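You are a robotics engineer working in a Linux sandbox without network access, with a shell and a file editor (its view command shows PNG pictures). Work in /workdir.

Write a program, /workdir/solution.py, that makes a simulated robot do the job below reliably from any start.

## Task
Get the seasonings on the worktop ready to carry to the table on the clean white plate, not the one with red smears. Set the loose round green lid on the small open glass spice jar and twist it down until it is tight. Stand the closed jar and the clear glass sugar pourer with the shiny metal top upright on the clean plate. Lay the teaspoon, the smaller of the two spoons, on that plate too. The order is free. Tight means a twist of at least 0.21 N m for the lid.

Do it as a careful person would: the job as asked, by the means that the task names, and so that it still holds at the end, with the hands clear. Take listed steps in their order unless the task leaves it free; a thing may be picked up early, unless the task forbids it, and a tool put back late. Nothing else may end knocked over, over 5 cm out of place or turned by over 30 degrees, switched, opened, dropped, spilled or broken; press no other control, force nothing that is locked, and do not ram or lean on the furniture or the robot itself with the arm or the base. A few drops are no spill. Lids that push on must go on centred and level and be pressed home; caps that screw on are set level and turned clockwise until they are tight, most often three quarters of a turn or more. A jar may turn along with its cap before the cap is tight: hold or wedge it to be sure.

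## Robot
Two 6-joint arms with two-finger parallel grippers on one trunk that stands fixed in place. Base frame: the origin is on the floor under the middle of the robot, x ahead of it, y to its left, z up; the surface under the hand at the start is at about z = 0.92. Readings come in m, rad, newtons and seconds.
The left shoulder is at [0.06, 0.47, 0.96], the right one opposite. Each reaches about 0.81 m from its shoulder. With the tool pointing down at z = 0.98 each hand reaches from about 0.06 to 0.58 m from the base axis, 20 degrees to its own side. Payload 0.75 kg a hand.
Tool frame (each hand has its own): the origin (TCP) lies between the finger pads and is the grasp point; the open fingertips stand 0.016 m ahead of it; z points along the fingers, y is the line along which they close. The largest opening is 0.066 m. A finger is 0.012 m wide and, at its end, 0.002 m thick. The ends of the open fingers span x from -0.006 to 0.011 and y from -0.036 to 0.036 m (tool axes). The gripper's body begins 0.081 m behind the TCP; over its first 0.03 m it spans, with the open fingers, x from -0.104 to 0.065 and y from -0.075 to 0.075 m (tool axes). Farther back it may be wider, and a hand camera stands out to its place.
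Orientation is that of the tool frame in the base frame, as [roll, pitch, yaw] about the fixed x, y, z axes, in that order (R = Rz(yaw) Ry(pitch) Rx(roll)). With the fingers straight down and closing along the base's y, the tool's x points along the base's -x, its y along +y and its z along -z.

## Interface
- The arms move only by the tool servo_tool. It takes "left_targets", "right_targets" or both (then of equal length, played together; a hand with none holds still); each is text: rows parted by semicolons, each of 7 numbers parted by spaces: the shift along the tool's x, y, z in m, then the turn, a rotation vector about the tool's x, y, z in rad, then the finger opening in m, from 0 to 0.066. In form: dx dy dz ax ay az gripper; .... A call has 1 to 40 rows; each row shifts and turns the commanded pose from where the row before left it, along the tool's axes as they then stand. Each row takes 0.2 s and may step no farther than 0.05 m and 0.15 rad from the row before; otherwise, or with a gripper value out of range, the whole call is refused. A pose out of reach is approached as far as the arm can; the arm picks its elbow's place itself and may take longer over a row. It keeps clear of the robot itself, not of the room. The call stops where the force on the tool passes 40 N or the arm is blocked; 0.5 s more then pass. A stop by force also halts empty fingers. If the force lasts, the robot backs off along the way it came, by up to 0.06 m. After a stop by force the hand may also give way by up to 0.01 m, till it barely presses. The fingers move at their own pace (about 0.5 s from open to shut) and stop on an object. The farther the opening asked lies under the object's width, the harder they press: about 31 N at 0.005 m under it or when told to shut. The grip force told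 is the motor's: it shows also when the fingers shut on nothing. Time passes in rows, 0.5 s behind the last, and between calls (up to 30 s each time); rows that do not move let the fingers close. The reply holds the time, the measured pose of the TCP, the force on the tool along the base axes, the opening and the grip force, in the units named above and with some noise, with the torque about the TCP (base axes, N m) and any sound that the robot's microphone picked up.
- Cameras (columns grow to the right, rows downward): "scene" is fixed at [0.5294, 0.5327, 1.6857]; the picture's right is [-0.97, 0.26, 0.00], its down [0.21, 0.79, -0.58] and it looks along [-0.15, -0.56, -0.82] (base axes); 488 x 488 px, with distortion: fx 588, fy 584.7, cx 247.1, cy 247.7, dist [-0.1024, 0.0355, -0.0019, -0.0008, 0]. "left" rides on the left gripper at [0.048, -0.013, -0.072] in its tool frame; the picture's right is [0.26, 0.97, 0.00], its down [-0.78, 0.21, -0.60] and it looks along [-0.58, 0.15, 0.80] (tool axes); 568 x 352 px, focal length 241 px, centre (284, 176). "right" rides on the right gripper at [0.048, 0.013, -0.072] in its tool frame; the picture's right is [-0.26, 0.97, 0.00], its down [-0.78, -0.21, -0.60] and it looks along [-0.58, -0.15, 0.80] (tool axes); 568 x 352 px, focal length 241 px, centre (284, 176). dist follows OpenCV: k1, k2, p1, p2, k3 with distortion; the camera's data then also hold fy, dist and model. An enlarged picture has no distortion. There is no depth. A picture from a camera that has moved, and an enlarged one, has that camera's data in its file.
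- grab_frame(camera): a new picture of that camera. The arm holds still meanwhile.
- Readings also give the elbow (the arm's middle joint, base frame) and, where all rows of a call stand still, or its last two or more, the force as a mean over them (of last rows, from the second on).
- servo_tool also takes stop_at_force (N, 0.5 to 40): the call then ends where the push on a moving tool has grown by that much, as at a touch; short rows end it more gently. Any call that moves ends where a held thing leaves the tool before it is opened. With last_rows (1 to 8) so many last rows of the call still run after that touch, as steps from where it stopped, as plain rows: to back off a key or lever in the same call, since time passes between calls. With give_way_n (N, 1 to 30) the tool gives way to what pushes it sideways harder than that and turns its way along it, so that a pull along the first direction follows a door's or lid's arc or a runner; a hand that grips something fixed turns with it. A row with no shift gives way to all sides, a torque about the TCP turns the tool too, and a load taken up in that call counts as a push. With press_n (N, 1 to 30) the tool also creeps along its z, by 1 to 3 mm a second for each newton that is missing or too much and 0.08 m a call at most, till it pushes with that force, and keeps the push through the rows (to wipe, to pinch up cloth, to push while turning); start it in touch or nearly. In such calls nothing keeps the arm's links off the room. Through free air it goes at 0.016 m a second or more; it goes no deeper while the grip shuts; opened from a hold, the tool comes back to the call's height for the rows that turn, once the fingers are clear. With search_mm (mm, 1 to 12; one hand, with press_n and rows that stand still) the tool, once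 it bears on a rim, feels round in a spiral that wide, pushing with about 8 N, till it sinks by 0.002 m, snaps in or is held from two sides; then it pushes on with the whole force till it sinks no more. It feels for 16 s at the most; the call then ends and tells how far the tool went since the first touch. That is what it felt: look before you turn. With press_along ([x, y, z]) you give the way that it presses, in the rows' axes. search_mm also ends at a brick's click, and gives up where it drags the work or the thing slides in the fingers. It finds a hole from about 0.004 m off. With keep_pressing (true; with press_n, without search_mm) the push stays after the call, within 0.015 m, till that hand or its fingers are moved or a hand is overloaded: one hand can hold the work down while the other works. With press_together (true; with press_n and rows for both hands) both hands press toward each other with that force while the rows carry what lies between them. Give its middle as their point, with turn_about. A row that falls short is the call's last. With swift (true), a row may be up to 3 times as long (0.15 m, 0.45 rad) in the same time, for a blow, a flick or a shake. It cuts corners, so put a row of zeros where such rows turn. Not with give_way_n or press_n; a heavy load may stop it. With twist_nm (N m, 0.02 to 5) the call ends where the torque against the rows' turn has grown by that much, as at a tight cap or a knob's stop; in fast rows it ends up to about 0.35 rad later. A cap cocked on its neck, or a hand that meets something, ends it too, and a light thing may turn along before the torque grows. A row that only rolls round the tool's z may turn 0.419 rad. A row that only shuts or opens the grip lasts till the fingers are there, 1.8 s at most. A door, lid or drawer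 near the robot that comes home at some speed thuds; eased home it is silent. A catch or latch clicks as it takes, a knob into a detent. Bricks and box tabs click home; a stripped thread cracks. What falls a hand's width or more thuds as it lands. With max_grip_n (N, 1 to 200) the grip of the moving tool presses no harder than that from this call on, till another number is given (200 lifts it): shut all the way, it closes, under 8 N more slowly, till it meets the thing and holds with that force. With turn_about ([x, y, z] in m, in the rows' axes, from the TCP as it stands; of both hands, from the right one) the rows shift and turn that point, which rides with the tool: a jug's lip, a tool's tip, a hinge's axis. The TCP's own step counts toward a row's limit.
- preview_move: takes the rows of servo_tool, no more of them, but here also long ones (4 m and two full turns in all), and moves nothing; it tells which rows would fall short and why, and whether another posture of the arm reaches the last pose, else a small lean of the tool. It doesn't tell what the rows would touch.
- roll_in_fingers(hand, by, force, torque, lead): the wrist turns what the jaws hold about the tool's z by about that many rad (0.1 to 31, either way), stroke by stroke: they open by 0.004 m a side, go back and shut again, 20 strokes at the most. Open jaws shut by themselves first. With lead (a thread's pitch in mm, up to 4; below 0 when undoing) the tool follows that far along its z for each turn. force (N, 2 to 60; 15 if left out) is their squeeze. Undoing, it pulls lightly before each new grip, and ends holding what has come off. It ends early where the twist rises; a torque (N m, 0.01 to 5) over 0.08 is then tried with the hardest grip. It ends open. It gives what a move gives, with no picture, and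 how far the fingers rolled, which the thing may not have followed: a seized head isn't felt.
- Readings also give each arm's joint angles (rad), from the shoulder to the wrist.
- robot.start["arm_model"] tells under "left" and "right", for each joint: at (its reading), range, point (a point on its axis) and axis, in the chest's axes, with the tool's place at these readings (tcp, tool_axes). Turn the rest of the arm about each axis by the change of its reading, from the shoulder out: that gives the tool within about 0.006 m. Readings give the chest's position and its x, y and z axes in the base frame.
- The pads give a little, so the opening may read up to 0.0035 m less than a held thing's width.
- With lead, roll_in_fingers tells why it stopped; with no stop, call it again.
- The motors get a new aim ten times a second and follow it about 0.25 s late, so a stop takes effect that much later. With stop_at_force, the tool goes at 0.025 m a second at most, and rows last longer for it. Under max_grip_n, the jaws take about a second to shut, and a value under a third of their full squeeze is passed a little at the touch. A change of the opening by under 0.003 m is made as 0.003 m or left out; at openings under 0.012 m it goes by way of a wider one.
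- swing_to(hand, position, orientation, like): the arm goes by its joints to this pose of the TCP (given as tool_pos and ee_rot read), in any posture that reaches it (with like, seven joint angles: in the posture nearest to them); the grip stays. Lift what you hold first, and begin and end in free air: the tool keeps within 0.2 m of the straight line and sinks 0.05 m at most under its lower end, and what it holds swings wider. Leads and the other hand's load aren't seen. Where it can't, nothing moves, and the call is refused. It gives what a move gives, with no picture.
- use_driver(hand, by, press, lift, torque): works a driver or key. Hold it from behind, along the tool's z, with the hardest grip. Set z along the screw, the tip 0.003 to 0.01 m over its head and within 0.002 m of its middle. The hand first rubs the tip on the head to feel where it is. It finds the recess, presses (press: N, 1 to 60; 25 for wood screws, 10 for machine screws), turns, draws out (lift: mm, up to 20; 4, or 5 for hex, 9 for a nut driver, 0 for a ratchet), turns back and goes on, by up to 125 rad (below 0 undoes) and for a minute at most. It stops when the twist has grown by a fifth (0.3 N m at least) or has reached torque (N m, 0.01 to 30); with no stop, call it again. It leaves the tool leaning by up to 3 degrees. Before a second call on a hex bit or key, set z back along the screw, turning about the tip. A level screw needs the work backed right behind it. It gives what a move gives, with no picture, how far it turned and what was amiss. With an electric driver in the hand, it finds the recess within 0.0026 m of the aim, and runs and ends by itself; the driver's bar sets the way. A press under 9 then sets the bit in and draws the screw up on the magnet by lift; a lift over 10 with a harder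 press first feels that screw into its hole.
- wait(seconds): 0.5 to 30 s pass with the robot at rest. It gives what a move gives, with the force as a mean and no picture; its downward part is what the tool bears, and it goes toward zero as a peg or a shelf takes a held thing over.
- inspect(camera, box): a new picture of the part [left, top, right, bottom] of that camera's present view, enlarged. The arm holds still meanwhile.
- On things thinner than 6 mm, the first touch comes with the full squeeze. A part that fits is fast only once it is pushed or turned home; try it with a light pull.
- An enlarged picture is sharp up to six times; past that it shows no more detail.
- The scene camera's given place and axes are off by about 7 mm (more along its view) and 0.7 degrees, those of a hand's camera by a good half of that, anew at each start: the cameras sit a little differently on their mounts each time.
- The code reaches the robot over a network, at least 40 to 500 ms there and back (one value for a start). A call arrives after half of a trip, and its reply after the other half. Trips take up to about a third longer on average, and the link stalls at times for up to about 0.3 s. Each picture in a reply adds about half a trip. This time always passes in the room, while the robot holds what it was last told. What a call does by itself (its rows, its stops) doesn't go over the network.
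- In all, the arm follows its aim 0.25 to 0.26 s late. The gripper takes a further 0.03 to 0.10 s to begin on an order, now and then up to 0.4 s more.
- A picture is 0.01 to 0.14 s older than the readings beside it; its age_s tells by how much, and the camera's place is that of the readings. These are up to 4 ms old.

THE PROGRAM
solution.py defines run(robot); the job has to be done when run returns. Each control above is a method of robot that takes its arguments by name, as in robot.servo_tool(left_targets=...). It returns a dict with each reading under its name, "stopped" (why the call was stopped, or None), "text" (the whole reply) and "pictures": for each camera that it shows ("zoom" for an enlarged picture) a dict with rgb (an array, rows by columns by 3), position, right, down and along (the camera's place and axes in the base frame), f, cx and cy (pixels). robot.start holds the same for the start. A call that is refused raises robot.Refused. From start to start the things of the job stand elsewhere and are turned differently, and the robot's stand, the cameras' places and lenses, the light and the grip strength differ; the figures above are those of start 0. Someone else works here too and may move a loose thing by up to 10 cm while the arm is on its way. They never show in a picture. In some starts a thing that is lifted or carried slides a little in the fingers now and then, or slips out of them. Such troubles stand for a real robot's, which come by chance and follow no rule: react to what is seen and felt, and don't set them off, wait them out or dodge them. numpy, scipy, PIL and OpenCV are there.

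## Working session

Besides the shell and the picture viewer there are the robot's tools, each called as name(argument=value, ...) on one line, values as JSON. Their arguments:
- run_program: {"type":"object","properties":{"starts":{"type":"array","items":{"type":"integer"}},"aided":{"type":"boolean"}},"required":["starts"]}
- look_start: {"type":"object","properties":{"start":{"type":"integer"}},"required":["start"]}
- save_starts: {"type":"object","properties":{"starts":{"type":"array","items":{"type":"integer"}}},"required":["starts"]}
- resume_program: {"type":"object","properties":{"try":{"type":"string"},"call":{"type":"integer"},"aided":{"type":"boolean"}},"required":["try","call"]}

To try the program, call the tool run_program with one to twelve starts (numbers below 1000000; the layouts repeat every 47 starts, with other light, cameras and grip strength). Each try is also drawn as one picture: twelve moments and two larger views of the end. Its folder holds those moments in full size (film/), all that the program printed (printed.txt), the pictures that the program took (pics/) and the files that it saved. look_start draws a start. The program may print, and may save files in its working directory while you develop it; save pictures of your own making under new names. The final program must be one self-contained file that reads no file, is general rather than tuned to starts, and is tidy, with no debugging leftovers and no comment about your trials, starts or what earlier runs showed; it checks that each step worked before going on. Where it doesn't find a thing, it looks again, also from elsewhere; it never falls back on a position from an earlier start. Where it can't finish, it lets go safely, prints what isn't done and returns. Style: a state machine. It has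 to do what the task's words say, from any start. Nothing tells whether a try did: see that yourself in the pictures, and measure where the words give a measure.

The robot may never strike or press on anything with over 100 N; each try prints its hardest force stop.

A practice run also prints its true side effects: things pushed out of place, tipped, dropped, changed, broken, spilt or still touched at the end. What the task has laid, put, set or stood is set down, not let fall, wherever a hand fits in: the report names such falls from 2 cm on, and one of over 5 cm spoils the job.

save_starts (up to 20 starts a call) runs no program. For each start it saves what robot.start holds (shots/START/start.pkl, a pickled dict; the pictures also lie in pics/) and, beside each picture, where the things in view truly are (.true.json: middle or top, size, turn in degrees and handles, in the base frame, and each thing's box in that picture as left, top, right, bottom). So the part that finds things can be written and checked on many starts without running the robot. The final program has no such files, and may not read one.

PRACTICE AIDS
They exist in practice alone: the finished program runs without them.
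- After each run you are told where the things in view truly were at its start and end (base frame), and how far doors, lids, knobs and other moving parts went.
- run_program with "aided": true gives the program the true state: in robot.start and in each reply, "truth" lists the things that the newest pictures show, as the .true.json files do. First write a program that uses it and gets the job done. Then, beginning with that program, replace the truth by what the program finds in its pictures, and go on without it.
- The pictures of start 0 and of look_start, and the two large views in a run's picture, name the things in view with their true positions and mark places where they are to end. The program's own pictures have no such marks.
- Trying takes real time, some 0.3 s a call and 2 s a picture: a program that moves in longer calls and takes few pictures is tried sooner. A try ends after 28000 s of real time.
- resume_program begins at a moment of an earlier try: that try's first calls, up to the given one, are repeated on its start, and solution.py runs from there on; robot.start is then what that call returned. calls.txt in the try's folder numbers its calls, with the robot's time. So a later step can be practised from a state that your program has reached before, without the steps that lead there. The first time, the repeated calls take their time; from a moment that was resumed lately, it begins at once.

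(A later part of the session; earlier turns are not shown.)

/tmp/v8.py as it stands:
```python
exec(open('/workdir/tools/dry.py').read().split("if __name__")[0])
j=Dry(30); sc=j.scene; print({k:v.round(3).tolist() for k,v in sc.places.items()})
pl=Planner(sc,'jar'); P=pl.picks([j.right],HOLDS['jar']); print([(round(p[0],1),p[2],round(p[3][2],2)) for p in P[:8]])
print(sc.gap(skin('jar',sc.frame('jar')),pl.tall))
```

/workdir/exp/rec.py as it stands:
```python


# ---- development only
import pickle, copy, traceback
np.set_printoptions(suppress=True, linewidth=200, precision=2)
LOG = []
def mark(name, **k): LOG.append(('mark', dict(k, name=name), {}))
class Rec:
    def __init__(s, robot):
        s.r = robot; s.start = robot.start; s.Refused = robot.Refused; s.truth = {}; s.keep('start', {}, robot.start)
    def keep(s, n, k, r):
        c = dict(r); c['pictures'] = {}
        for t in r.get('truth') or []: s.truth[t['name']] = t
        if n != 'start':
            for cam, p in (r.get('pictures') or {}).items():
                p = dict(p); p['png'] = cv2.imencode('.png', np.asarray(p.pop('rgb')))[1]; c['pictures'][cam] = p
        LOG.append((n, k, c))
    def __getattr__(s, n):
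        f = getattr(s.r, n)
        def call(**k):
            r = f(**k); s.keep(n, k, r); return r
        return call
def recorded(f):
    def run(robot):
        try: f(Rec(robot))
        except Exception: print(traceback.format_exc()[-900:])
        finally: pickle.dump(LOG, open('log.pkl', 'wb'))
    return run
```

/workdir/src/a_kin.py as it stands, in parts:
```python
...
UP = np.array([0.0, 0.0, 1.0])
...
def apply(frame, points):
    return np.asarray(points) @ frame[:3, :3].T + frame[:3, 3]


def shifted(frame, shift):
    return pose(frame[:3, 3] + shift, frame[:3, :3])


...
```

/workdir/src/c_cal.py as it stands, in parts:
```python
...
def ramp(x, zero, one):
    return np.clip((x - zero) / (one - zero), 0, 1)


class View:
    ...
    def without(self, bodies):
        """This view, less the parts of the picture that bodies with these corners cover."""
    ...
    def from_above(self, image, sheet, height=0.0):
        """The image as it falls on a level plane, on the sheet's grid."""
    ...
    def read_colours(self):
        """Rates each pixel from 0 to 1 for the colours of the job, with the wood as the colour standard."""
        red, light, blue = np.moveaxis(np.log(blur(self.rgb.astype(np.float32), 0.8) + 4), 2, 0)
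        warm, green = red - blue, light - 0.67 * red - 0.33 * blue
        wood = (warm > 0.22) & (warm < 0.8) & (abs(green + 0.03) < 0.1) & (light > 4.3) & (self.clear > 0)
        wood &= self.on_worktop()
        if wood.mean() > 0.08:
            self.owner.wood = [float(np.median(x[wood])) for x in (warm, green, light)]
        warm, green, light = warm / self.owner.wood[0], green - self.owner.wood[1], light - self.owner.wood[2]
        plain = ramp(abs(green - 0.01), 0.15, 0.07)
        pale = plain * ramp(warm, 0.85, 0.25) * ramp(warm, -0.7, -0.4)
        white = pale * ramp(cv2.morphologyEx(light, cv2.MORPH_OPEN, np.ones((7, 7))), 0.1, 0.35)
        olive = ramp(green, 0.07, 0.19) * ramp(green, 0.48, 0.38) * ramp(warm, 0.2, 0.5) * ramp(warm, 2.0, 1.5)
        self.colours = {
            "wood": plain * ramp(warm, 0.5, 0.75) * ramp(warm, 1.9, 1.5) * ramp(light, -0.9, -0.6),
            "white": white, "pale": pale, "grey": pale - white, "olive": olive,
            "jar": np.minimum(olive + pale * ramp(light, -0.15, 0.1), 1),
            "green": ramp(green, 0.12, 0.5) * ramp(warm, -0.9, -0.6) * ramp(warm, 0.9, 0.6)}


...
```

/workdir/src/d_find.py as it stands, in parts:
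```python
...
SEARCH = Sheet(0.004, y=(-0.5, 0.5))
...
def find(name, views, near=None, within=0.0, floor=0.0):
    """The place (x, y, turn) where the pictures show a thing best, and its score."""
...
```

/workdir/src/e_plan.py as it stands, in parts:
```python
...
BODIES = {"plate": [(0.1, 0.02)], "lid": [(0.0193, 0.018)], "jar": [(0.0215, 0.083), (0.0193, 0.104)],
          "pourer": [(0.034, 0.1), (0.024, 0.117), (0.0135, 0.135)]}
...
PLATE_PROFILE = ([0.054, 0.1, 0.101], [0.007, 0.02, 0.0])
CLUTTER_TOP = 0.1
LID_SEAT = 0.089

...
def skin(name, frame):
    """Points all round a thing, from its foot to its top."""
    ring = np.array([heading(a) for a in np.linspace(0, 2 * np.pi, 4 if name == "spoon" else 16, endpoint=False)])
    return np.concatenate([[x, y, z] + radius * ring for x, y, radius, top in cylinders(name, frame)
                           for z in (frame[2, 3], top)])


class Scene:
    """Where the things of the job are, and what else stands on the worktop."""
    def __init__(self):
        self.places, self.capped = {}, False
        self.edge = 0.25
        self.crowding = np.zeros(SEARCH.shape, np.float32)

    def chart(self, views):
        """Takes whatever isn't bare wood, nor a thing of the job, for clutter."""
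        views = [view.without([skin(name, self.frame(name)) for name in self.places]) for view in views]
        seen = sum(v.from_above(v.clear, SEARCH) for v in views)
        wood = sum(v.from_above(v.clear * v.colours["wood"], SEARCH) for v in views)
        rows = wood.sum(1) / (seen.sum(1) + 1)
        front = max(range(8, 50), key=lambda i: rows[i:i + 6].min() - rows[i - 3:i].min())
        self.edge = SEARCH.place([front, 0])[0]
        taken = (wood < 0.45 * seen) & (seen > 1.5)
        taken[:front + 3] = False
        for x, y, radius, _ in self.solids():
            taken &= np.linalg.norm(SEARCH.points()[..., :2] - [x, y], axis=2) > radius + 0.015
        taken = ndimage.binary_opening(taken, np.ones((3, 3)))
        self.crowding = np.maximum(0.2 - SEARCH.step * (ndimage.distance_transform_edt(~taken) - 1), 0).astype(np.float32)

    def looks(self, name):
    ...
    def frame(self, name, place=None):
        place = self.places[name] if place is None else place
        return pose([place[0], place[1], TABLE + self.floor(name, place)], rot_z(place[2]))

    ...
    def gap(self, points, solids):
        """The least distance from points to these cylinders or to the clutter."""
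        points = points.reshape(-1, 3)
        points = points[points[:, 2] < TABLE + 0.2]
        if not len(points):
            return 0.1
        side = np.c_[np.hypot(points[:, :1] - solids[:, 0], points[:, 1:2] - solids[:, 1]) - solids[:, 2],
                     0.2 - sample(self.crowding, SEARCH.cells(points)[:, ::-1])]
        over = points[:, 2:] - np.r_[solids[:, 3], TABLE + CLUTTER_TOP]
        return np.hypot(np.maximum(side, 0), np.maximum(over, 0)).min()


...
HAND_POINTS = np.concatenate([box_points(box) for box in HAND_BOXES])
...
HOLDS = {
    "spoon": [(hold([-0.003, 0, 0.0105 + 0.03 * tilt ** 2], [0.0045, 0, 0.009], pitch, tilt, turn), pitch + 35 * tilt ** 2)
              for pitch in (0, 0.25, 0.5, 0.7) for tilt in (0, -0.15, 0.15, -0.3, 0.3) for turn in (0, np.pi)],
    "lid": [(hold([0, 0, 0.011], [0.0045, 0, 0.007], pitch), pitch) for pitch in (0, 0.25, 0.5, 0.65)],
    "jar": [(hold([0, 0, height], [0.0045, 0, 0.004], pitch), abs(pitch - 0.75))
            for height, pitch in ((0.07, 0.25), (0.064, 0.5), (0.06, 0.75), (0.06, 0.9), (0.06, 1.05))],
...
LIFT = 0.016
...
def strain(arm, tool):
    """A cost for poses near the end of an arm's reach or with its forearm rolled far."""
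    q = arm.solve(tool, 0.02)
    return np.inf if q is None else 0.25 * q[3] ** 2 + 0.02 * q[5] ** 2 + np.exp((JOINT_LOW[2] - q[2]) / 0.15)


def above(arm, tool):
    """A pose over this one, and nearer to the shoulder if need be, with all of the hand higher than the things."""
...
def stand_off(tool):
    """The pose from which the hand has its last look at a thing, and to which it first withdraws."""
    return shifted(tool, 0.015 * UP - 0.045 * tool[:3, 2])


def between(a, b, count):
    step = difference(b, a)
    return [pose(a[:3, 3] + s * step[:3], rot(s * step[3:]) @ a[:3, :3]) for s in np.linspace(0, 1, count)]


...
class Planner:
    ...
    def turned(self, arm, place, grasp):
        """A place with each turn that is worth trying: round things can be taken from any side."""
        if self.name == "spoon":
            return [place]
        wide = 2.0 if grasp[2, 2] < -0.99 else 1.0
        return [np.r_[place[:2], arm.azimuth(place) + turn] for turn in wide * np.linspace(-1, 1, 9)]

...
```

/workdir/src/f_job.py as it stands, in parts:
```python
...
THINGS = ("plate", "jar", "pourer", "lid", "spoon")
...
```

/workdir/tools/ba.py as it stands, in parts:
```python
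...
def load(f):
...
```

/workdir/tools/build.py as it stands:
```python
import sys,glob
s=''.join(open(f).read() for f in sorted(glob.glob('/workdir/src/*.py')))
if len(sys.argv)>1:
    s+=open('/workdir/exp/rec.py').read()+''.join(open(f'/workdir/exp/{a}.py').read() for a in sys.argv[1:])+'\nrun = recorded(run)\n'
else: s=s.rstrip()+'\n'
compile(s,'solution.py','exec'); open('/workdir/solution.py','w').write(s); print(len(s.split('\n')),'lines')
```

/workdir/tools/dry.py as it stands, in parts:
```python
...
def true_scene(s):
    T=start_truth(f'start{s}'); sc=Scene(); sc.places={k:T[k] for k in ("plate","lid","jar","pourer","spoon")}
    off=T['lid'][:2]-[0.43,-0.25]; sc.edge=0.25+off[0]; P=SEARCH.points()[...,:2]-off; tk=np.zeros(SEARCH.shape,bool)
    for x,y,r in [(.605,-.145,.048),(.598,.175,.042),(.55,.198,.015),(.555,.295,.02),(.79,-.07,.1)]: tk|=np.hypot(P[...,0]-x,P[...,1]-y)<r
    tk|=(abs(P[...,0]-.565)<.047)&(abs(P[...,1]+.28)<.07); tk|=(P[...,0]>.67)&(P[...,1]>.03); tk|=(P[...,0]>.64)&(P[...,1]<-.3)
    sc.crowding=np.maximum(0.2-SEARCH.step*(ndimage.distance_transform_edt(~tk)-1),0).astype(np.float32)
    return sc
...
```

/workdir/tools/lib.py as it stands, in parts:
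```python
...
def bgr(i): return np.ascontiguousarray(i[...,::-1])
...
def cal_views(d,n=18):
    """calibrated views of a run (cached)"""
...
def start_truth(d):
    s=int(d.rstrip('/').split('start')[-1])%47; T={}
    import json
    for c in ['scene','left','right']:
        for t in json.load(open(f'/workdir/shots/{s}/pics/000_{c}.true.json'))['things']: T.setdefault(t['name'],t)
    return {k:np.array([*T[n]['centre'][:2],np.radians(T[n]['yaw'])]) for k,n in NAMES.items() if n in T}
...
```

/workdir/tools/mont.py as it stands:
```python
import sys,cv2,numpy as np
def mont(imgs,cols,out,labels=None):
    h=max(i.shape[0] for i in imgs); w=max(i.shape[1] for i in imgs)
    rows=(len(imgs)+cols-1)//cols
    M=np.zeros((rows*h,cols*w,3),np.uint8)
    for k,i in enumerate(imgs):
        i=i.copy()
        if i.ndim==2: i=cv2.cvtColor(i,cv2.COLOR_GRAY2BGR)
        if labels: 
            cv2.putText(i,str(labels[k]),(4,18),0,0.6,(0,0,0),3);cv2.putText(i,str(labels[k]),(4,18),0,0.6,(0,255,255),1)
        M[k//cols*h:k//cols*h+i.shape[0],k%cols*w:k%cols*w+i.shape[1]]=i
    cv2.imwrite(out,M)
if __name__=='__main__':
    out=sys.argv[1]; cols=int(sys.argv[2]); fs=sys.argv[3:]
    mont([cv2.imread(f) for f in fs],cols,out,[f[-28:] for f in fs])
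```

```bash
cd /workdir && cat >> /tmp/v8.py <<'E'
for k,(g,e) in enumerate(HOLDS['jar']):
    o=[]
    for p in pl.turned(j.right,sc.places['jar'],g):
        tool=sc.frame('jar',p)@g; near=stand_off(tool); high=above(j.right,near)
        st=max(strain(j.right,tool),strain(j.right,shifted(tool,LIFT*UP)))
        if st==np.inf or high is None: o.append('   -   '); continue
        tools=between(tool,near,4)[:-1]+between(near,high,5)
        o.append('%3.0f/%3.0f'%(1e3*sc.gap(np.array([apply(t,HAND_POINTS) for t in tools]),pl.others),1e3*sc.gap(np.array([apply(t,pl.fingers) for t in tools]),pl.others)))
    print(k,' '.join(o))
E
python3 /tmp/v8.py
```

```text
{'plate': [0.338, 0.2, -1.92], 'lid': [0.43, -0.25, -1.571], 'jar': [0.525, -0.173, -1.658], 'pourer': [0.464, -0.015, 2.077], 'spoon': [0.335, -0.159, 2.182]}
[]
0.011928930878639221
0  46/  1  39/  0  32/  0  28/  0  25/  0  20/  0  15/  0  15/  0  15/  0
1  46/  0  42/  0  34/  0  24/  0  14/  0   6/  0   0/  0   0/  0   0/  0
2  26/  0  37/  0  35/  0  22/  0   9/  0   0/  0   0/  0   0/  0   0/  0
3  16/  0  35/  0  37/  0  22/  0   3/  0   0/  0   0/  0   0/  0   0/  0
4  10/  0  35/  0  27/  0    -      7/  0    -      0/  0   0/  0   0/  0
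```

View /workdir/shots/30/pics/000_scene.png

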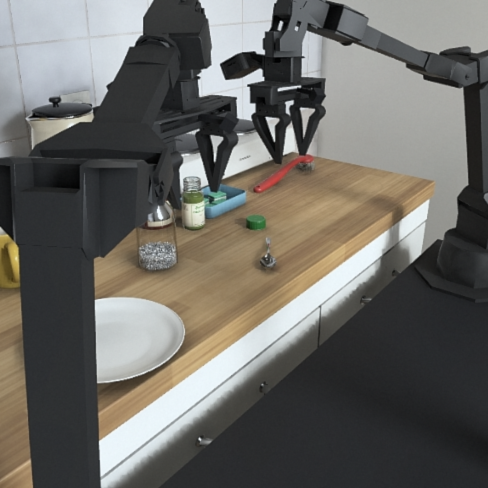

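```bash
cd /workdir && python3 - <<'E'
p='/workdir/src/e_plan.py'; s=open(p).read()
s=s.replace("CLUTTER_TOP = 0.1\n","# Clutter counts as tall, but for the shallow blue dish.\nCLUTTER_TOPS = np.array([0.1, 0.036])\n")
s=s.replace("self.crowding = np.zeros(SEARCH.shape, np.float32)","self.crowding = np.zeros(SEARCH.shape + (2,), np.float32)")
s=s.replace('''        self.crowding = np.maximum(0.2 - SEARCH.step * (ndimage.distance_transform_edt(~taken) - 1), 0).astype(np.float32)
''','''        blue = sum(v.from_above(v.clear * v.colours["blue"], SEARCH, 0.022) for v in views) > 0.4 * seen + 0.5
        shallow = ndimage.distance_transform_edt(~ndimage.binary_opening(blue, np.ones((2, 2)))) < 4.5
        tall = ndimage.binary_opening(taken & ~shallow, np.ones((3, 3)))
        for k, cells in enumerate((tall, taken)):
            self.crowding[..., k] = np.maximum(0.2 - SEARCH.step * (ndimage.distance_transform_edt(~cells) - 1), 0)
''')
s=s.replace("TABLE + CLUTTER_TOP]","TABLE + CLUTTER_TOPS]")
open(p,'w').write(s)
p='/workdir/src/c_cal.py'; s=open(p).read()
s=s.replace('''            "green": ramp(''','''            "blue": ramp(warm, -0.3, -0.7),
            "green": ramp(''')
open(p,'w').write(s)
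p='/workdir/tools/dry.py'; s=open(p).read()
s=s.replace("tk|=(abs(P[...,0]-.565)<.047)&(abs(P[...,1]+.28)<.07); ","lo=(abs(P[...,0]-.565)<.047)&(abs(P[...,1]+.28)<.07); ")
s=s.replace("sc.crowding=np.maximum(0.2-SEARCH.step*(ndimage.distance_transform_edt(~tk)-1),0).astype(np.float32)","sc.crowding=np.dstack([np.maximum(0.2-SEARCH.step*(ndimage.distance_transform_edt(~t)-1),0) for t in(tk,lo)]).astype(np.float32)")
open(p,'w').write(s)
E
timeout 300 python3 tools/dry.py 30
cat > /tmp/v9.py <<'E'
exec(open('/workdir/tools/lib.py').read())
ims=[]
for d in sys.argv[1:]:
    arms,V,L=cal_views(d); V=V[:18]; T=start_truth(d); sc=Scene(); sc.places={n:find(n,V,T[n],.15)[0][1] for n in THINGS}; sc.chart(V)
    seen=sum(v.from_above(v.clear,SEARCH) for v in V); top=sum(v.from_above(v.rgb.astype(np.float32)[...,c]*v.clear,SEARCH,.02)[...,None]*np.eye(3)[c] for v in V for c in range(3))/(seen[...,None]+.01)
    im=cv2.resize(bgr(np.clip(top,0,255).astype(np.uint8)),None,fx=2.2,fy=2.2)
    for k,col in((1,(255,0,0)),(0,(0,0,255))):
        m=cv2.resize((sc.crowding[...,k]>.2).astype(np.uint8),im.shape[1::-1],interpolation=cv2.INTER_NEAREST); cv2.drawContours(im,cv2.findContours(m,cv2.RETR_LIST,cv2.CHAIN_APPROX_NONE)[0],-1,col,1)
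    ims.append(im)
cv2.imwrite('view/a.png',np.vstack([np.hstack(ims[i:i+2]) for i in range(0,len(ims),2)]))
E
python3 /tmp/v9.py runs/012_start0 runs/012_start3 runs/012_start5 runs/012_start21; python3 tools/build.py dev
```

```text
30 spo:l 2.1 p0.7 (-0.046 -0.009) 0s | jar:r 2.2 p0.8 (0.375 -0.150) 2s | cap 0.4 0.1 | jar:l 2.4 p0.9 (0.000 0.039) 1s | pou:l 2.0 p0.8 (0.015 -0.027) 2s | OK
1579 lines
```

View /workdir/view/a.png

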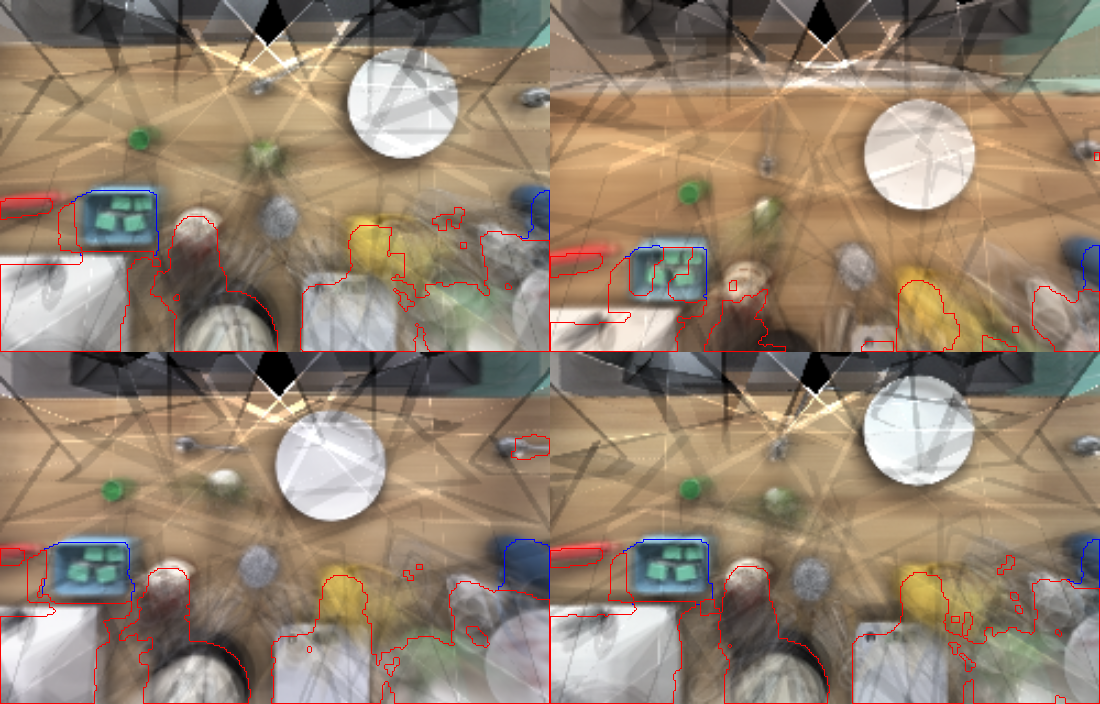

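```bash
cd /workdir && cat > /tmp/v10.py <<'E'
exec(open('/workdir/tools/lib.py').read())
ims=[]
for d in sys.argv[1:]:
    arms,V,L=cal_views(d); V=V[:18]; T=start_truth(d); sc=Scene(); sc.places={n:find(n,V,T[n],.15)[0][1] for n in THINGS}
    V=[v.without([skin(n,sc.frame(n)) for n in sc.places]) for v in V]
    seen=sum(v.from_above(v.clear,SEARCH) for v in V); wood=sum(v.from_above(v.clear*v.colours['wood'],SEARCH) for v in V)/(seen+.01)
    im=np.zeros(SEARCH.shape+(3,),np.uint8); 
    for t,c in((0,(0,0,0)),(.3,(0,0,200)),(.45,(0,140,255)),(.6,(0,255,255)),(.72,(0,200,0)),(.85,(255,255,255))): im[wood>=t]=c
    im[seen<1.5]=(255,0,0)
    im=cv2.resize(im,None,fx=2.2,fy=2.2,interpolation=cv2.INTER_NEAREST); off=T['lid'][:2]-[.43,-.25]
    for x,y,r in[(.605,-.145,.04),(.598,.175,.04),(.555,.295,.037)]+[(*(T[n][:2]-off),BODIES[n][0][0]) for n in BODIES]:
        c=SEARCH.cells([x+off[0],y+off[1]])*2.2; cv2.circle(im,(int(c[1]),int(c[0])),int(r/.004*2.2),(255,0,255),1)
    ims.append(im)
cv2.imwrite('view/a.png',np.vstack([np.hstack(ims[i:i+2]) for i in range(0,len(ims),2)]))
E
python3 /tmp/v10.py runs/012_start0 runs/012_start3 runs/012_start5 runs/007_start29; grep -o '"name": "ground coffee tin"[^}]*' shots/0/pics/000_scene.true.json | head -1; python3 -c "
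import json
for t in json.load(open('/workdir/shots/0/pics/000_scene.true.json'))['things']:
    if t['name'] in('ground coffee tin','tumbler','mug','tablet dish'): print(t['name'],t['size'])"
```

```text
"name": "ground coffee tin", "centre": [0.605, -0.145, 0.955], "size": [0.084, 0.084, 0.07], "yaw": -90.0, "tilt": 0, "foot_top_z": [0.92, 0.99], "box": [74, 187, 128, 229]
ground coffee tin [0.084, 0.084, 0.07]
tumbler [0.08, 0.078, 0.092]
mug [0.116, 0.078, 0.095]
tablet dish [0.13, 0.09, 0.028]
```

View /workdir/view/a.png

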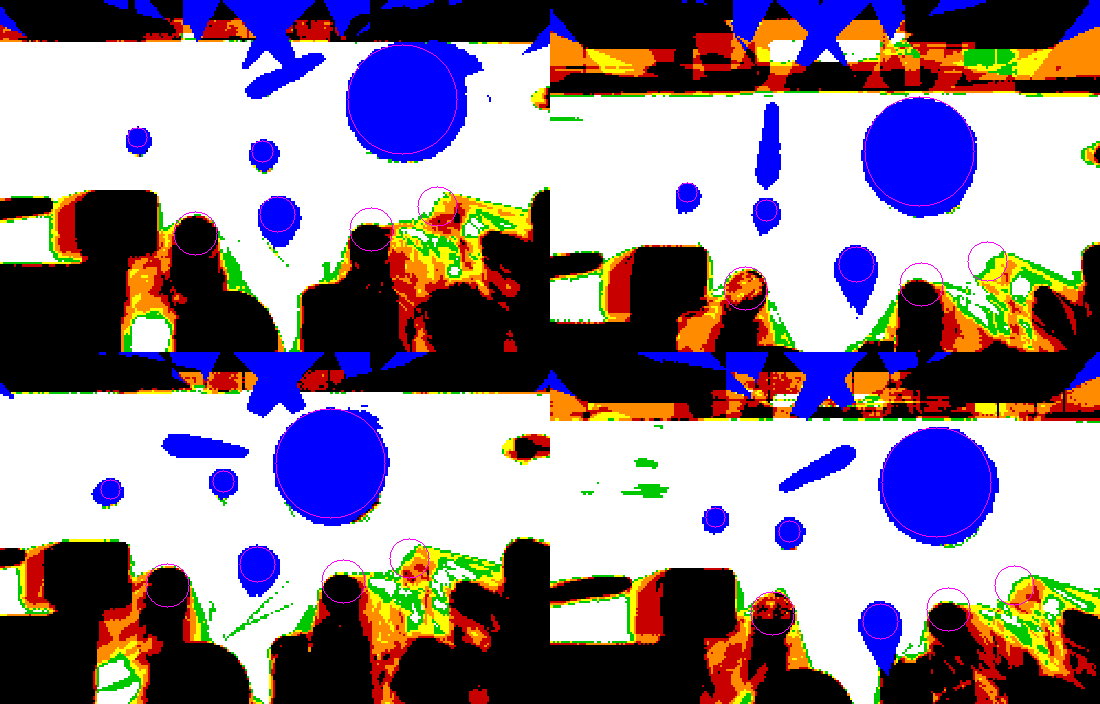

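```bash
cd /workdir && python3 - <<'E'
p='/workdir/src/e_plan.py'; s=open(p).read()
s=s.replace("(wood < 0.45 * seen)","(wood < 0.7 * seen)")
s=s.replace("shallow = ndimage.distance_transform_edt(~ndimage.binary_opening(blue, np.ones((2, 2)))) < 4.5","blue = ndimage.binary_closing(ndimage.binary_opening(blue, np.ones((2, 2))), np.ones((13, 13)))\n        shallow = ndimage.distance_transform_edt(~blue) < 4.5")
open(p,'w').write(s)
E
python3 tools/build.py dev
```

```text
1580 lines
```

run_program(starts=[0,30,3,5], aided=true)

```text
start 0: the program ran to its end; ended at 481 s after 256 calls; force stops 0; side effects: none; picture: runs/013_start0/film.png
truly, at the start (base frame, m): teaspoon middle [0.31, 0.016, 0.927], turned -63.0 degrees; side plate middle [0.361, 0.231, 0.93], turned -5.0 degrees; spice jar middle [0.455, -0.022, 0.97], turned 91.0 degrees; sugar pourer middle [0.57, 0.005, 0.987], turned 37.0 degrees; lid middle [0.43, -0.25, 0.929], turned -90.0 degrees; coffee tin lid middle [0.605, -0.145, 0.988], turned -90.0 degrees; dishwasher tablet middle [0.547, -0.242, 0.931], turned -86.0 degrees; ground coffee tin middle [0.605, -0.145, 0.955], turned -90.0 degrees; tumbler middle [0.555, 0.295, 0.966], turned -90.0 degrees; dishwasher tablet middle [0.546, -0.283, 0.931], turned -96.0 degrees; mug middle [0.598, 0.175, 0.967], turned 155.0 degrees; tablet dish middle [0.565, -0.28, 0.934], turned -90.0 degrees; dishwasher tablet middle [0.585, -0.26, 0.931], turned -82.0 degrees; dishwasher tablet middle [0.582, -0.312, 0.931], turned -102.0 degrees
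truly, at the end (base frame, m): teaspoon middle [0.319, 0.223, 0.937], turned 102.0 degrees; side plate middle [0.361, 0.231, 0.93], turned -5.0 degrees; spice jar middle [0.363, 0.267, 0.976], turned 104.0 degrees; sugar pourer middle [0.377, 0.204, 0.994], turned 39.0 degrees; lid middle [0.363, 0.267, 1.021], turned -13.0 degrees; spoon middle [0.35, 0.55, 0.929], turned -90.0 degrees
truly, parts that move: kitchen scale tare button slides from 0 (shut) to 2 (open) mm: -0 at the start, -0 to -0 on the way, -0 at the end; kettle lid turns from 0 (shut) to 82 (open) degrees: -0 at the start, -0 to -0 on the way, -0 at the end; kettle switch turns from 0 (shut) to 14 (open) degrees: 0 at the start, 0 to 0 on the way, 0 at the end; top drawer slides from 0 (shut) to 585 (open) mm: 0 at the start, 0 to 0 on the way, 0 at the end; left hot plate heat dial turns from 210 (shut) to 0 (open) degrees: 210 at the start, 210 to 210 on the way, 210 at the end; second drawer slides from 0 (shut) to 585 (open) mm: 0 at the start, 0 to 0 on the way, 0 at the end

start 30: the program ran to its end; ended at 169 s after 69 calls; force stops 0; side effects: spice jar/cap is still touched; picture: runs/013_start30/film.png
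truly, at the start (base frame, m): teaspoon middle [0.335, -0.159, 0.927], turned 125.0 degrees; side plate middle [0.338, 0.2, 0.93], turned -110.0 degrees; spice jar middle [0.525, -0.173, 0.97], turned -95.0 degrees; sugar pourer middle [0.464, -0.015, 0.987], turned 119.0 degrees; lid middle [0.43, -0.25, 0.929], turned -90.0 degrees; coffee tin lid middle [0.605, -0.145, 0.988], turned -90.0 degrees; dishwasher tablet middle [0.547, -0.242, 0.931], turned -86.0 degrees; mug middle [0.598, 0.175, 0.967], turned 155.0 degrees; tumbler middle [0.555, 0.295, 0.966], turned -90.0 degrees; dishwasher tablet middle [0.546, -0.283, 0.931], turned -96.0 degrees; ground coffee tin middle [0.605, -0.145, 0.955], turned -90.0 degrees; tablet dish middle [0.565, -0.28, 0.934], turned -90.0 degrees; dishwasher tablet middle [0.585, -0.26, 0.931], turned -82.0 degrees; dishwasher tablet middle [0.582, -0.312, 0.931], turned -102.0 degrees
truly, at the end (base frame, m): teaspoon middle [0.306, -0.11, 0.927], turned 125.0 degrees; side plate middle [0.338, 0.2, 0.93], turned -110.0 degrees; spice jar middle [0.525, -0.173, 0.97], turned -95.0 degrees; sugar pourer middle [0.464, -0.015, 0.987], turned 119.0 degrees; lid middle [0.43, -0.331, 0.959], turned -158.0 degrees; dishwasher tablet middle [0.546, -0.283, 0.931], turned -96.0 degrees; tablet dish middle [0.565, -0.28, 0.934], turned -90.0 degrees; dishwasher tablet middle [0.547, -0.242, 0.931], turned -86.0 degrees; dishwasher tablet middle [0.582, -0.312, 0.931], turned -102.0 degrees; dishwasher tablet middle [0.585, -0.26, 0.931], turned -82.0 degrees; left hot plate heat dial middle [0.643, -0.39, 0.963], turned to 210.0 degrees (shut 210.0, open 0.0); ground coffee tin middle [0.605, -0.145, 0.955], turned -90.0 degrees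; coffee tin lid middle [0.605, -0.145, 0.988], turned -90.0 degrees; dish brush middle [0.55, -0.53, 0.94], turned -88.0 degrees; store cupboard drawer middle [0.514, -0.482, 0.723], slid to 0.0 (shut 0.0, open 0.585); kettle switch middle [0.693, -0.143, 0.958], turned to 0.0 degrees (shut 0.0, open 14.0)
truly, parts that move: kitchen scale tare button slides from 0 (shut) to 2 (open) mm: -0 at the start, -0 to -0 on the way, -0 at the end; kettle lid turns from 0 (shut) to 82 (open) degrees: -0 at the start, -0 to -0 on the way, -0 at the end; kettle switch turns from 0 (shut) to 14 (open) degrees: 0 at the start, 0 to 0 on the way, 0 at the end; top drawer slides from 0 (shut) to 585 (open) mm: 0 at the start, 0 to 0 on the way, 0 at the end; left hot plate heat dial turns from 210 (shut) to 0 (open) degrees: 210 at the start, 210 to 210 on the way, 210 at the end; store cupboard drawer slides from 0 (shut) to 585 (open) mm: 0 at the start, 0 to 0 on the way, 0 at the end
lf.arms):
                          ~~~~~~~~~~~~~^^^^^^^^^^^^^^^^^^^^^^^^^^^^^^^^^^^^^^^^^^^^^^^^^^^^^^^^^^^
  File "solution.py", line 1274, in transfer
    self.set_down(self.carry_to(goals))
                  ~~~~~~~~~~~~~^^^^^^^
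  File "solution.py", line 1241, in carry_to
    leg = planner.deliver(move.arm, leg.goal, move.grasp, planner.best_reaches(move.arm, goals(), move.grasp, 3))
                                                                                         ~~~~~^^
  File "solution.py", line 1289, in <lambda>
    if distance < 0.2 and self.transfer(other, lambda: spots_apart(scene, other, name), self.arms):
                                                       ~~~~~~~~~~~^^^^^^^^^^^^^^^^^^^^
  File "solution.py", line 1050, in spots_apart
    if distance(place) > distance(scene.places[name]) + 0.06]
                                  ~~~~~~~~~~~~^^^^^^
KeyError: 'lid'

start 3: the program ran to its end; ended at 564 s after 305 calls; force stops 0; side effects: none; picture: runs/013_start3/film.png
truly, at the start (base frame, m): teaspoon middle [0.434, -0.101, 0.927], turned -5.0 degrees; side plate middle [0.456, 0.172, 0.93], turned -12.0 degrees; spice jar middle [0.563, -0.106, 0.97], turned 32.0 degrees; sugar pourer middle [0.66, 0.057, 0.987], turned -9.0 degrees; lid middle [0.53, -0.25, 0.929], turned -90.0 degrees
truly, at the end (base frame, m): teaspoon middle [0.409, 0.178, 0.938], turned 83.0 degrees; side plate middle [0.456, 0.172, 0.93], turned -12.0 degrees; spice jar middle [0.466, 0.21, 0.976], turned 65.0 degrees; sugar pourer middle [0.454, 0.143, 0.994], turned -14.0 degrees; lid middle [0.466, 0.21, 1.021], turned -133.0 degrees
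truly, parts that move: kitchen scale tare button slides from 0 (shut) to 2 (open) mm: -0 at the start, -0 to -0 on the way, -0 at the end; kettle switch turns from 0 (shut) to 14 (open) degrees: 0 at the start, 0 to 0 on the way, 0 at the end; top drawer slides from 0 (shut) to 585 (open) mm: 0 at the start, 0 to 0 on the way, 0 at the end; kettle lid turns from 0 (shut) to 82 (open) degrees: -0 at the start, -0 to -0 on the way, -0 at the end; left hot plate heat dial turns from 210 (shut) to 0 (open) degrees: 210 at the start, 210 to 210 on the way, 210 at the end
In stand_jar: the hand didn't get to the jar.

start 5: the program ran to its end; ended at 401 s after 260 calls; force stops 0; side effects: none; picture: runs/013_start5/film.png
truly, at the start (base frame, m): teaspoon middle [0.35, -0.125, 0.927], turned -97.0 degrees; side plate middle [0.383, 0.101, 0.93], turned -178.0 degrees; spice jar middle [0.415, -0.094, 0.97], turned -87.0 degrees; sugar pourer middle [0.567, -0.031, 0.987], turned -106.0 degrees; lid middle [0.43, -0.3, 0.929], turned -90.0 degrees; tumbler middle [0.555, 0.245, 0.966], turned -90.0 degrees; mug middle [0.598, 0.125, 0.967], turned 155.0 degrees; coffee tin lid middle [0.605, -0.195, 0.988], turned -90.0 degrees; dishwasher tablet middle [0.547, -0.292, 0.931], turned -86.0 degrees; ground coffee tin middle [0.605, -0.195, 0.955], turned -90.0 degrees; dishwasher tablet middle [0.546, -0.333, 0.931], turned -96.0 degrees; tablet dish middle [0.565, -0.33, 0.934], turned -90.0 degrees; dishwasher tablet middle [0.585, -0.31, 0.931], turned -82.0 degrees
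truly, at the end (base frame, m): teaspoon middle [0.339, 0.09, 0.937], turned -79.0 degrees; side plate middle [0.383, 0.101, 0.93], turned -178.0 degrees; spice jar middle [0.374, 0.141, 0.976], turned -74.0 degrees; sugar pourer middle [0.405, 0.082, 0.994], turned -89.0 degrees; lid middle [0.374, 0.141, 1.021], turned -7.0 degrees; spoon middle [0.35, 0.5, 0.929], turned -90.0 degrees
truly, parts that move: kitchen scale tare button slides from 0 (shut) to 2 (open) mm: -0 at the start, -0 to -0 on the way, -0 at the end; kettle lid turns from 0 (shut) to 82 (open) degrees: -0 at the start, -0 to -0 on the way, -0 at the end; kettle switch turns from 0 (shut) to 14 (open) degrees: 0 at the start, 0 to 0 on the way, 0 at the end; top drawer slides from 0 (shut) to 585 (open) mm: 0 at the start, 0 to 0 on the way, 0 at the end; left hot plate heat dial turns from 210 (shut) to 0 (open) degrees: 210 at the start, 210 to 210 on the way, 210 at the end; second drawer slides from 0 (shut) to 585 (open) mm: 0 at the start, 0 to 0 on the way, 0 at the end; store cupboard drawer slides from 0 (shut) to 585 (open) mm: 0 at the start, 0 to 0 on the way, 0 at the end
```

```bash
cd /workdir; for s in 30 3; do echo == $s; python3 tools/tr.py runs/013_start$s | grep -v -e 'shut ' -e 'state ' -e ' down ' | cut -c1-250; done
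```

```text
== 30
     rv: pla 0.62 [ 4. 24.], jar 0.47 [  3. -19.], pou 0.44 [  4. -19.], lid 0.74 [  4. -19.], spo 0.52 [  5. -19.]
46 96s surveyed share=1.0
46 96s plan spoon cost=5.0 None goal=None None
46 96s plan spoon cost=5.0 None goal=None None
46 96s plan spoon cost=25.0 None goal=None None
46 96s plan spoon cost=25.0 None goal=None None
46 96s plan lid cost=2.746 right goal=[ 435. -350.   18.] p0.50
50 133s moved pourer score=0.371 new=0.544 shift=[ 0.8 46.   0. ]
54 140s again pourer score=0.559 shift=[ -0.8 -45.8   0. ] err=[0.  0.2] z67 tilt 0
54 140s plan spoon cost=5.0 None goal=None None
54 140s plan spoon cost=5.0 None goal=None None
54 140s plan spoon cost=25.0 None goal=None None
54 140s plan spoon cost=25.0 None goal=None None
54 140s plan lid cost=2.746 right goal=[ 435. -350.   18.] p0.50
64 159s at grasp lid miss=[-0.7  0.2 -0.1  0.1 -0.3  0.5] err=[-0.5 -0. ]
66 166s carried lid width=37.5 miss=[ 0.   1.  -0.4  0.3 -0.2  0.1]
     rv: jar 0.24/2.8
69 166s moved jar score=0.241 new=0.823 shift=[-0.5 47.6  0. ]
     rv: spo 0.04/3.3
69 166s moved spoon score=0.04 new=0.82 shift=[-28.9  47.8 -10. ]
== 3
     rv: pla 0.80 [ 2. -3.], jar 0.53 [ 1. -2.], pou 0.60 [ 3. -2.], lid 0.89 [ 2. -2.], spo 0.65 [ 2. -2.]
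46 94s surveyed share=0.998
46 94s plan spoon cost=5.0 None goal=None None
46 94s plan spoon cost=5.0 None goal=None None
46 94s plan spoon cost=5.989 left goal=[412. 179.  79.] p0.75
59 147s at grasp spoon miss=[ 0.5 -0.8  0.7 -0.  -0.2 -0.1] err=[0.1 0.3]
61 156s carried spoon width=4.6 miss=[-1.4  0.9  2.5 -0.2  0.3 -0.4]
71 170s placed spoon goal=[412. 179.  79.] z18 tilt 16
76 181s again spoon score=0.26 shift=[ 3.2 17.4 37.2] err=[ 3.6 20.5] z18 tilt 16
76 181s plan jar cost=1.428 right goal=[ 448. -125.   42.] p0.75
87 201s at grasp jar miss=[ 0.5  0.2  0.1  0.4 -0.2 -0.1] err=[-0.9  0. ]
89 206s carried jar width=42.1 miss=[ 1.8 -0.2 -1.3  0.  -0.2 -0.1]
96 217s placed jar goal=[ 448. -125.   42.] z50 tilt 0
101 224s again jar score=0.595 shift=[   0.3   -0.1 -726.8] err=[-1.   1.3] z50 tilt 0
     rv: spo 0.21/0.6
111 244s at grasp jar miss=[ 0.1 -0.2  0.6 -0.1  0.   0.1] err=[-1.   1.3]
122 263s at grasp lid miss=[-0.4  0.1 -0.6 -0.1  0.2  0.1] err=[0.  0.7]
128 278s lid lid score=0.7 shift=[-1.  0.  0.] floor=0.11 err=[-0.4  0.7] z120 tilt 0
134 287s over lid miss=[-1.  -0.6  0.8 -0.   0.1  0. ]
135 servo_tool >> the right tool went since the first touch: [0.0025, 0.0011, -0.0122] | stopped in row 5 (right hand): it sank and bears again, or is held from two sides; the commanded pose is now the measured one
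135 297s sought lid miss=[  0.9  -0.1 -17.5  -0.7  -0.3   0. ] sank=0.012 z98 tilt 0
137 297s lid lid score=0.638 shift=[0. 0. 0.] floor=0.089 err=[-2.3  0.6] z98 tilt 0
142 304s lid lid score=0.726 shift=[0. 0. 0.] floor=0.089 err=[-1.3  1.6] z98 tilt 0
159 328s stroke lid torques=[9, 5, 7, 5, 5, 6, 7, 8, 6, 6]
164 335s lid lid score=0.695 shift=[ 0. -1.  0.] floor=0.085 err=[-0.3  1.6] z97 tilt 0
181 358s stroke lid torques=[9, 3, 2, 4, 9, 5, 8, 7, 8, 4]
186 367s lid lid score=0.69 shift=[ 0. -1.  0.] floor=0.085 err=[-0.3  0.6] z95 tilt 0
204 391s stroke lid torques=[8, 6, 8, 10, 16, 27, 35, 37, 42, 47, 47]
216 418s again jar score=0.749 shift=[0.4 0.9 0. ] err=[-0.9  1.5] z50 tilt 0
216 418s plan jar cost=2.901 left goal=[468. 207. -33.] p0.90
     rv: spo 0.20/0.6, spo 0.14/0.5
230 442s at grasp jar miss=[ 0.4  0.3 12.3 -0.7 -0.8 -0.1] err=[-0.9  1.5]
237 454s again plate score=0.769 shift=[-0.2  0.4  0. ] err=[-0.7  0.2] z10 tilt 0
240 454s again jar score=0.743 shift=[-0.1 -0.2  0. ] err=[-1.   1.3] z50 tilt 0
243 454s again pourer score=0.55 shift=[0.  0.2 0. ] err=[0.4 0.1] z67 tilt 0
246 454s again spoon score=0.262 shift=[ 3.  17.5 39.2] err=[ 3.4 20.6] z18 tilt 16
246 454s plan jar cost=2.935 left goal=[468. 207. -33.] p0.90
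     rv: spo 0.18/0.6, spo 0.13/0.5
256 479s at grasp jar miss=[ 0.5 -0.1 -0.5 -0.2 -0.2  0.1] err=[-1.   1.3]
258 490s carried jar width=41.9 miss=[-2.7  2.3  5.6 -0.4 -0.7  0.2]
     rv: spo 0.23/2.1
268 504s placed jar goal=[468. 207. -33.] z56 tilt 0
273 511s again jar score=0.629 shift=[ -2.1   0.8 573.1] err=[-2.8  0.2] z56 tilt 0
273 511s plan pourer cost=2.278 left goal=[458. 139. -40.] p1.10
284 531s at grasp pourer miss=[ 0.6 -0.2 -0.4 -0.1 -0.3  0.1] err=[0.4 0.1]
286 539s carried pourer width=26.0 miss=[-3.8  1.9  6.1 -0.3 -1.2  0.3]
     rv: spo 0.05/2.6
296 553s placed pourer goal=[458. 139. -40.] z74 tilt 0
301 560s again pourer score=0.264 shift=[ -6.6  -1.5 694.5] err=[-5.3 -3.3] z74 tilt 0
```

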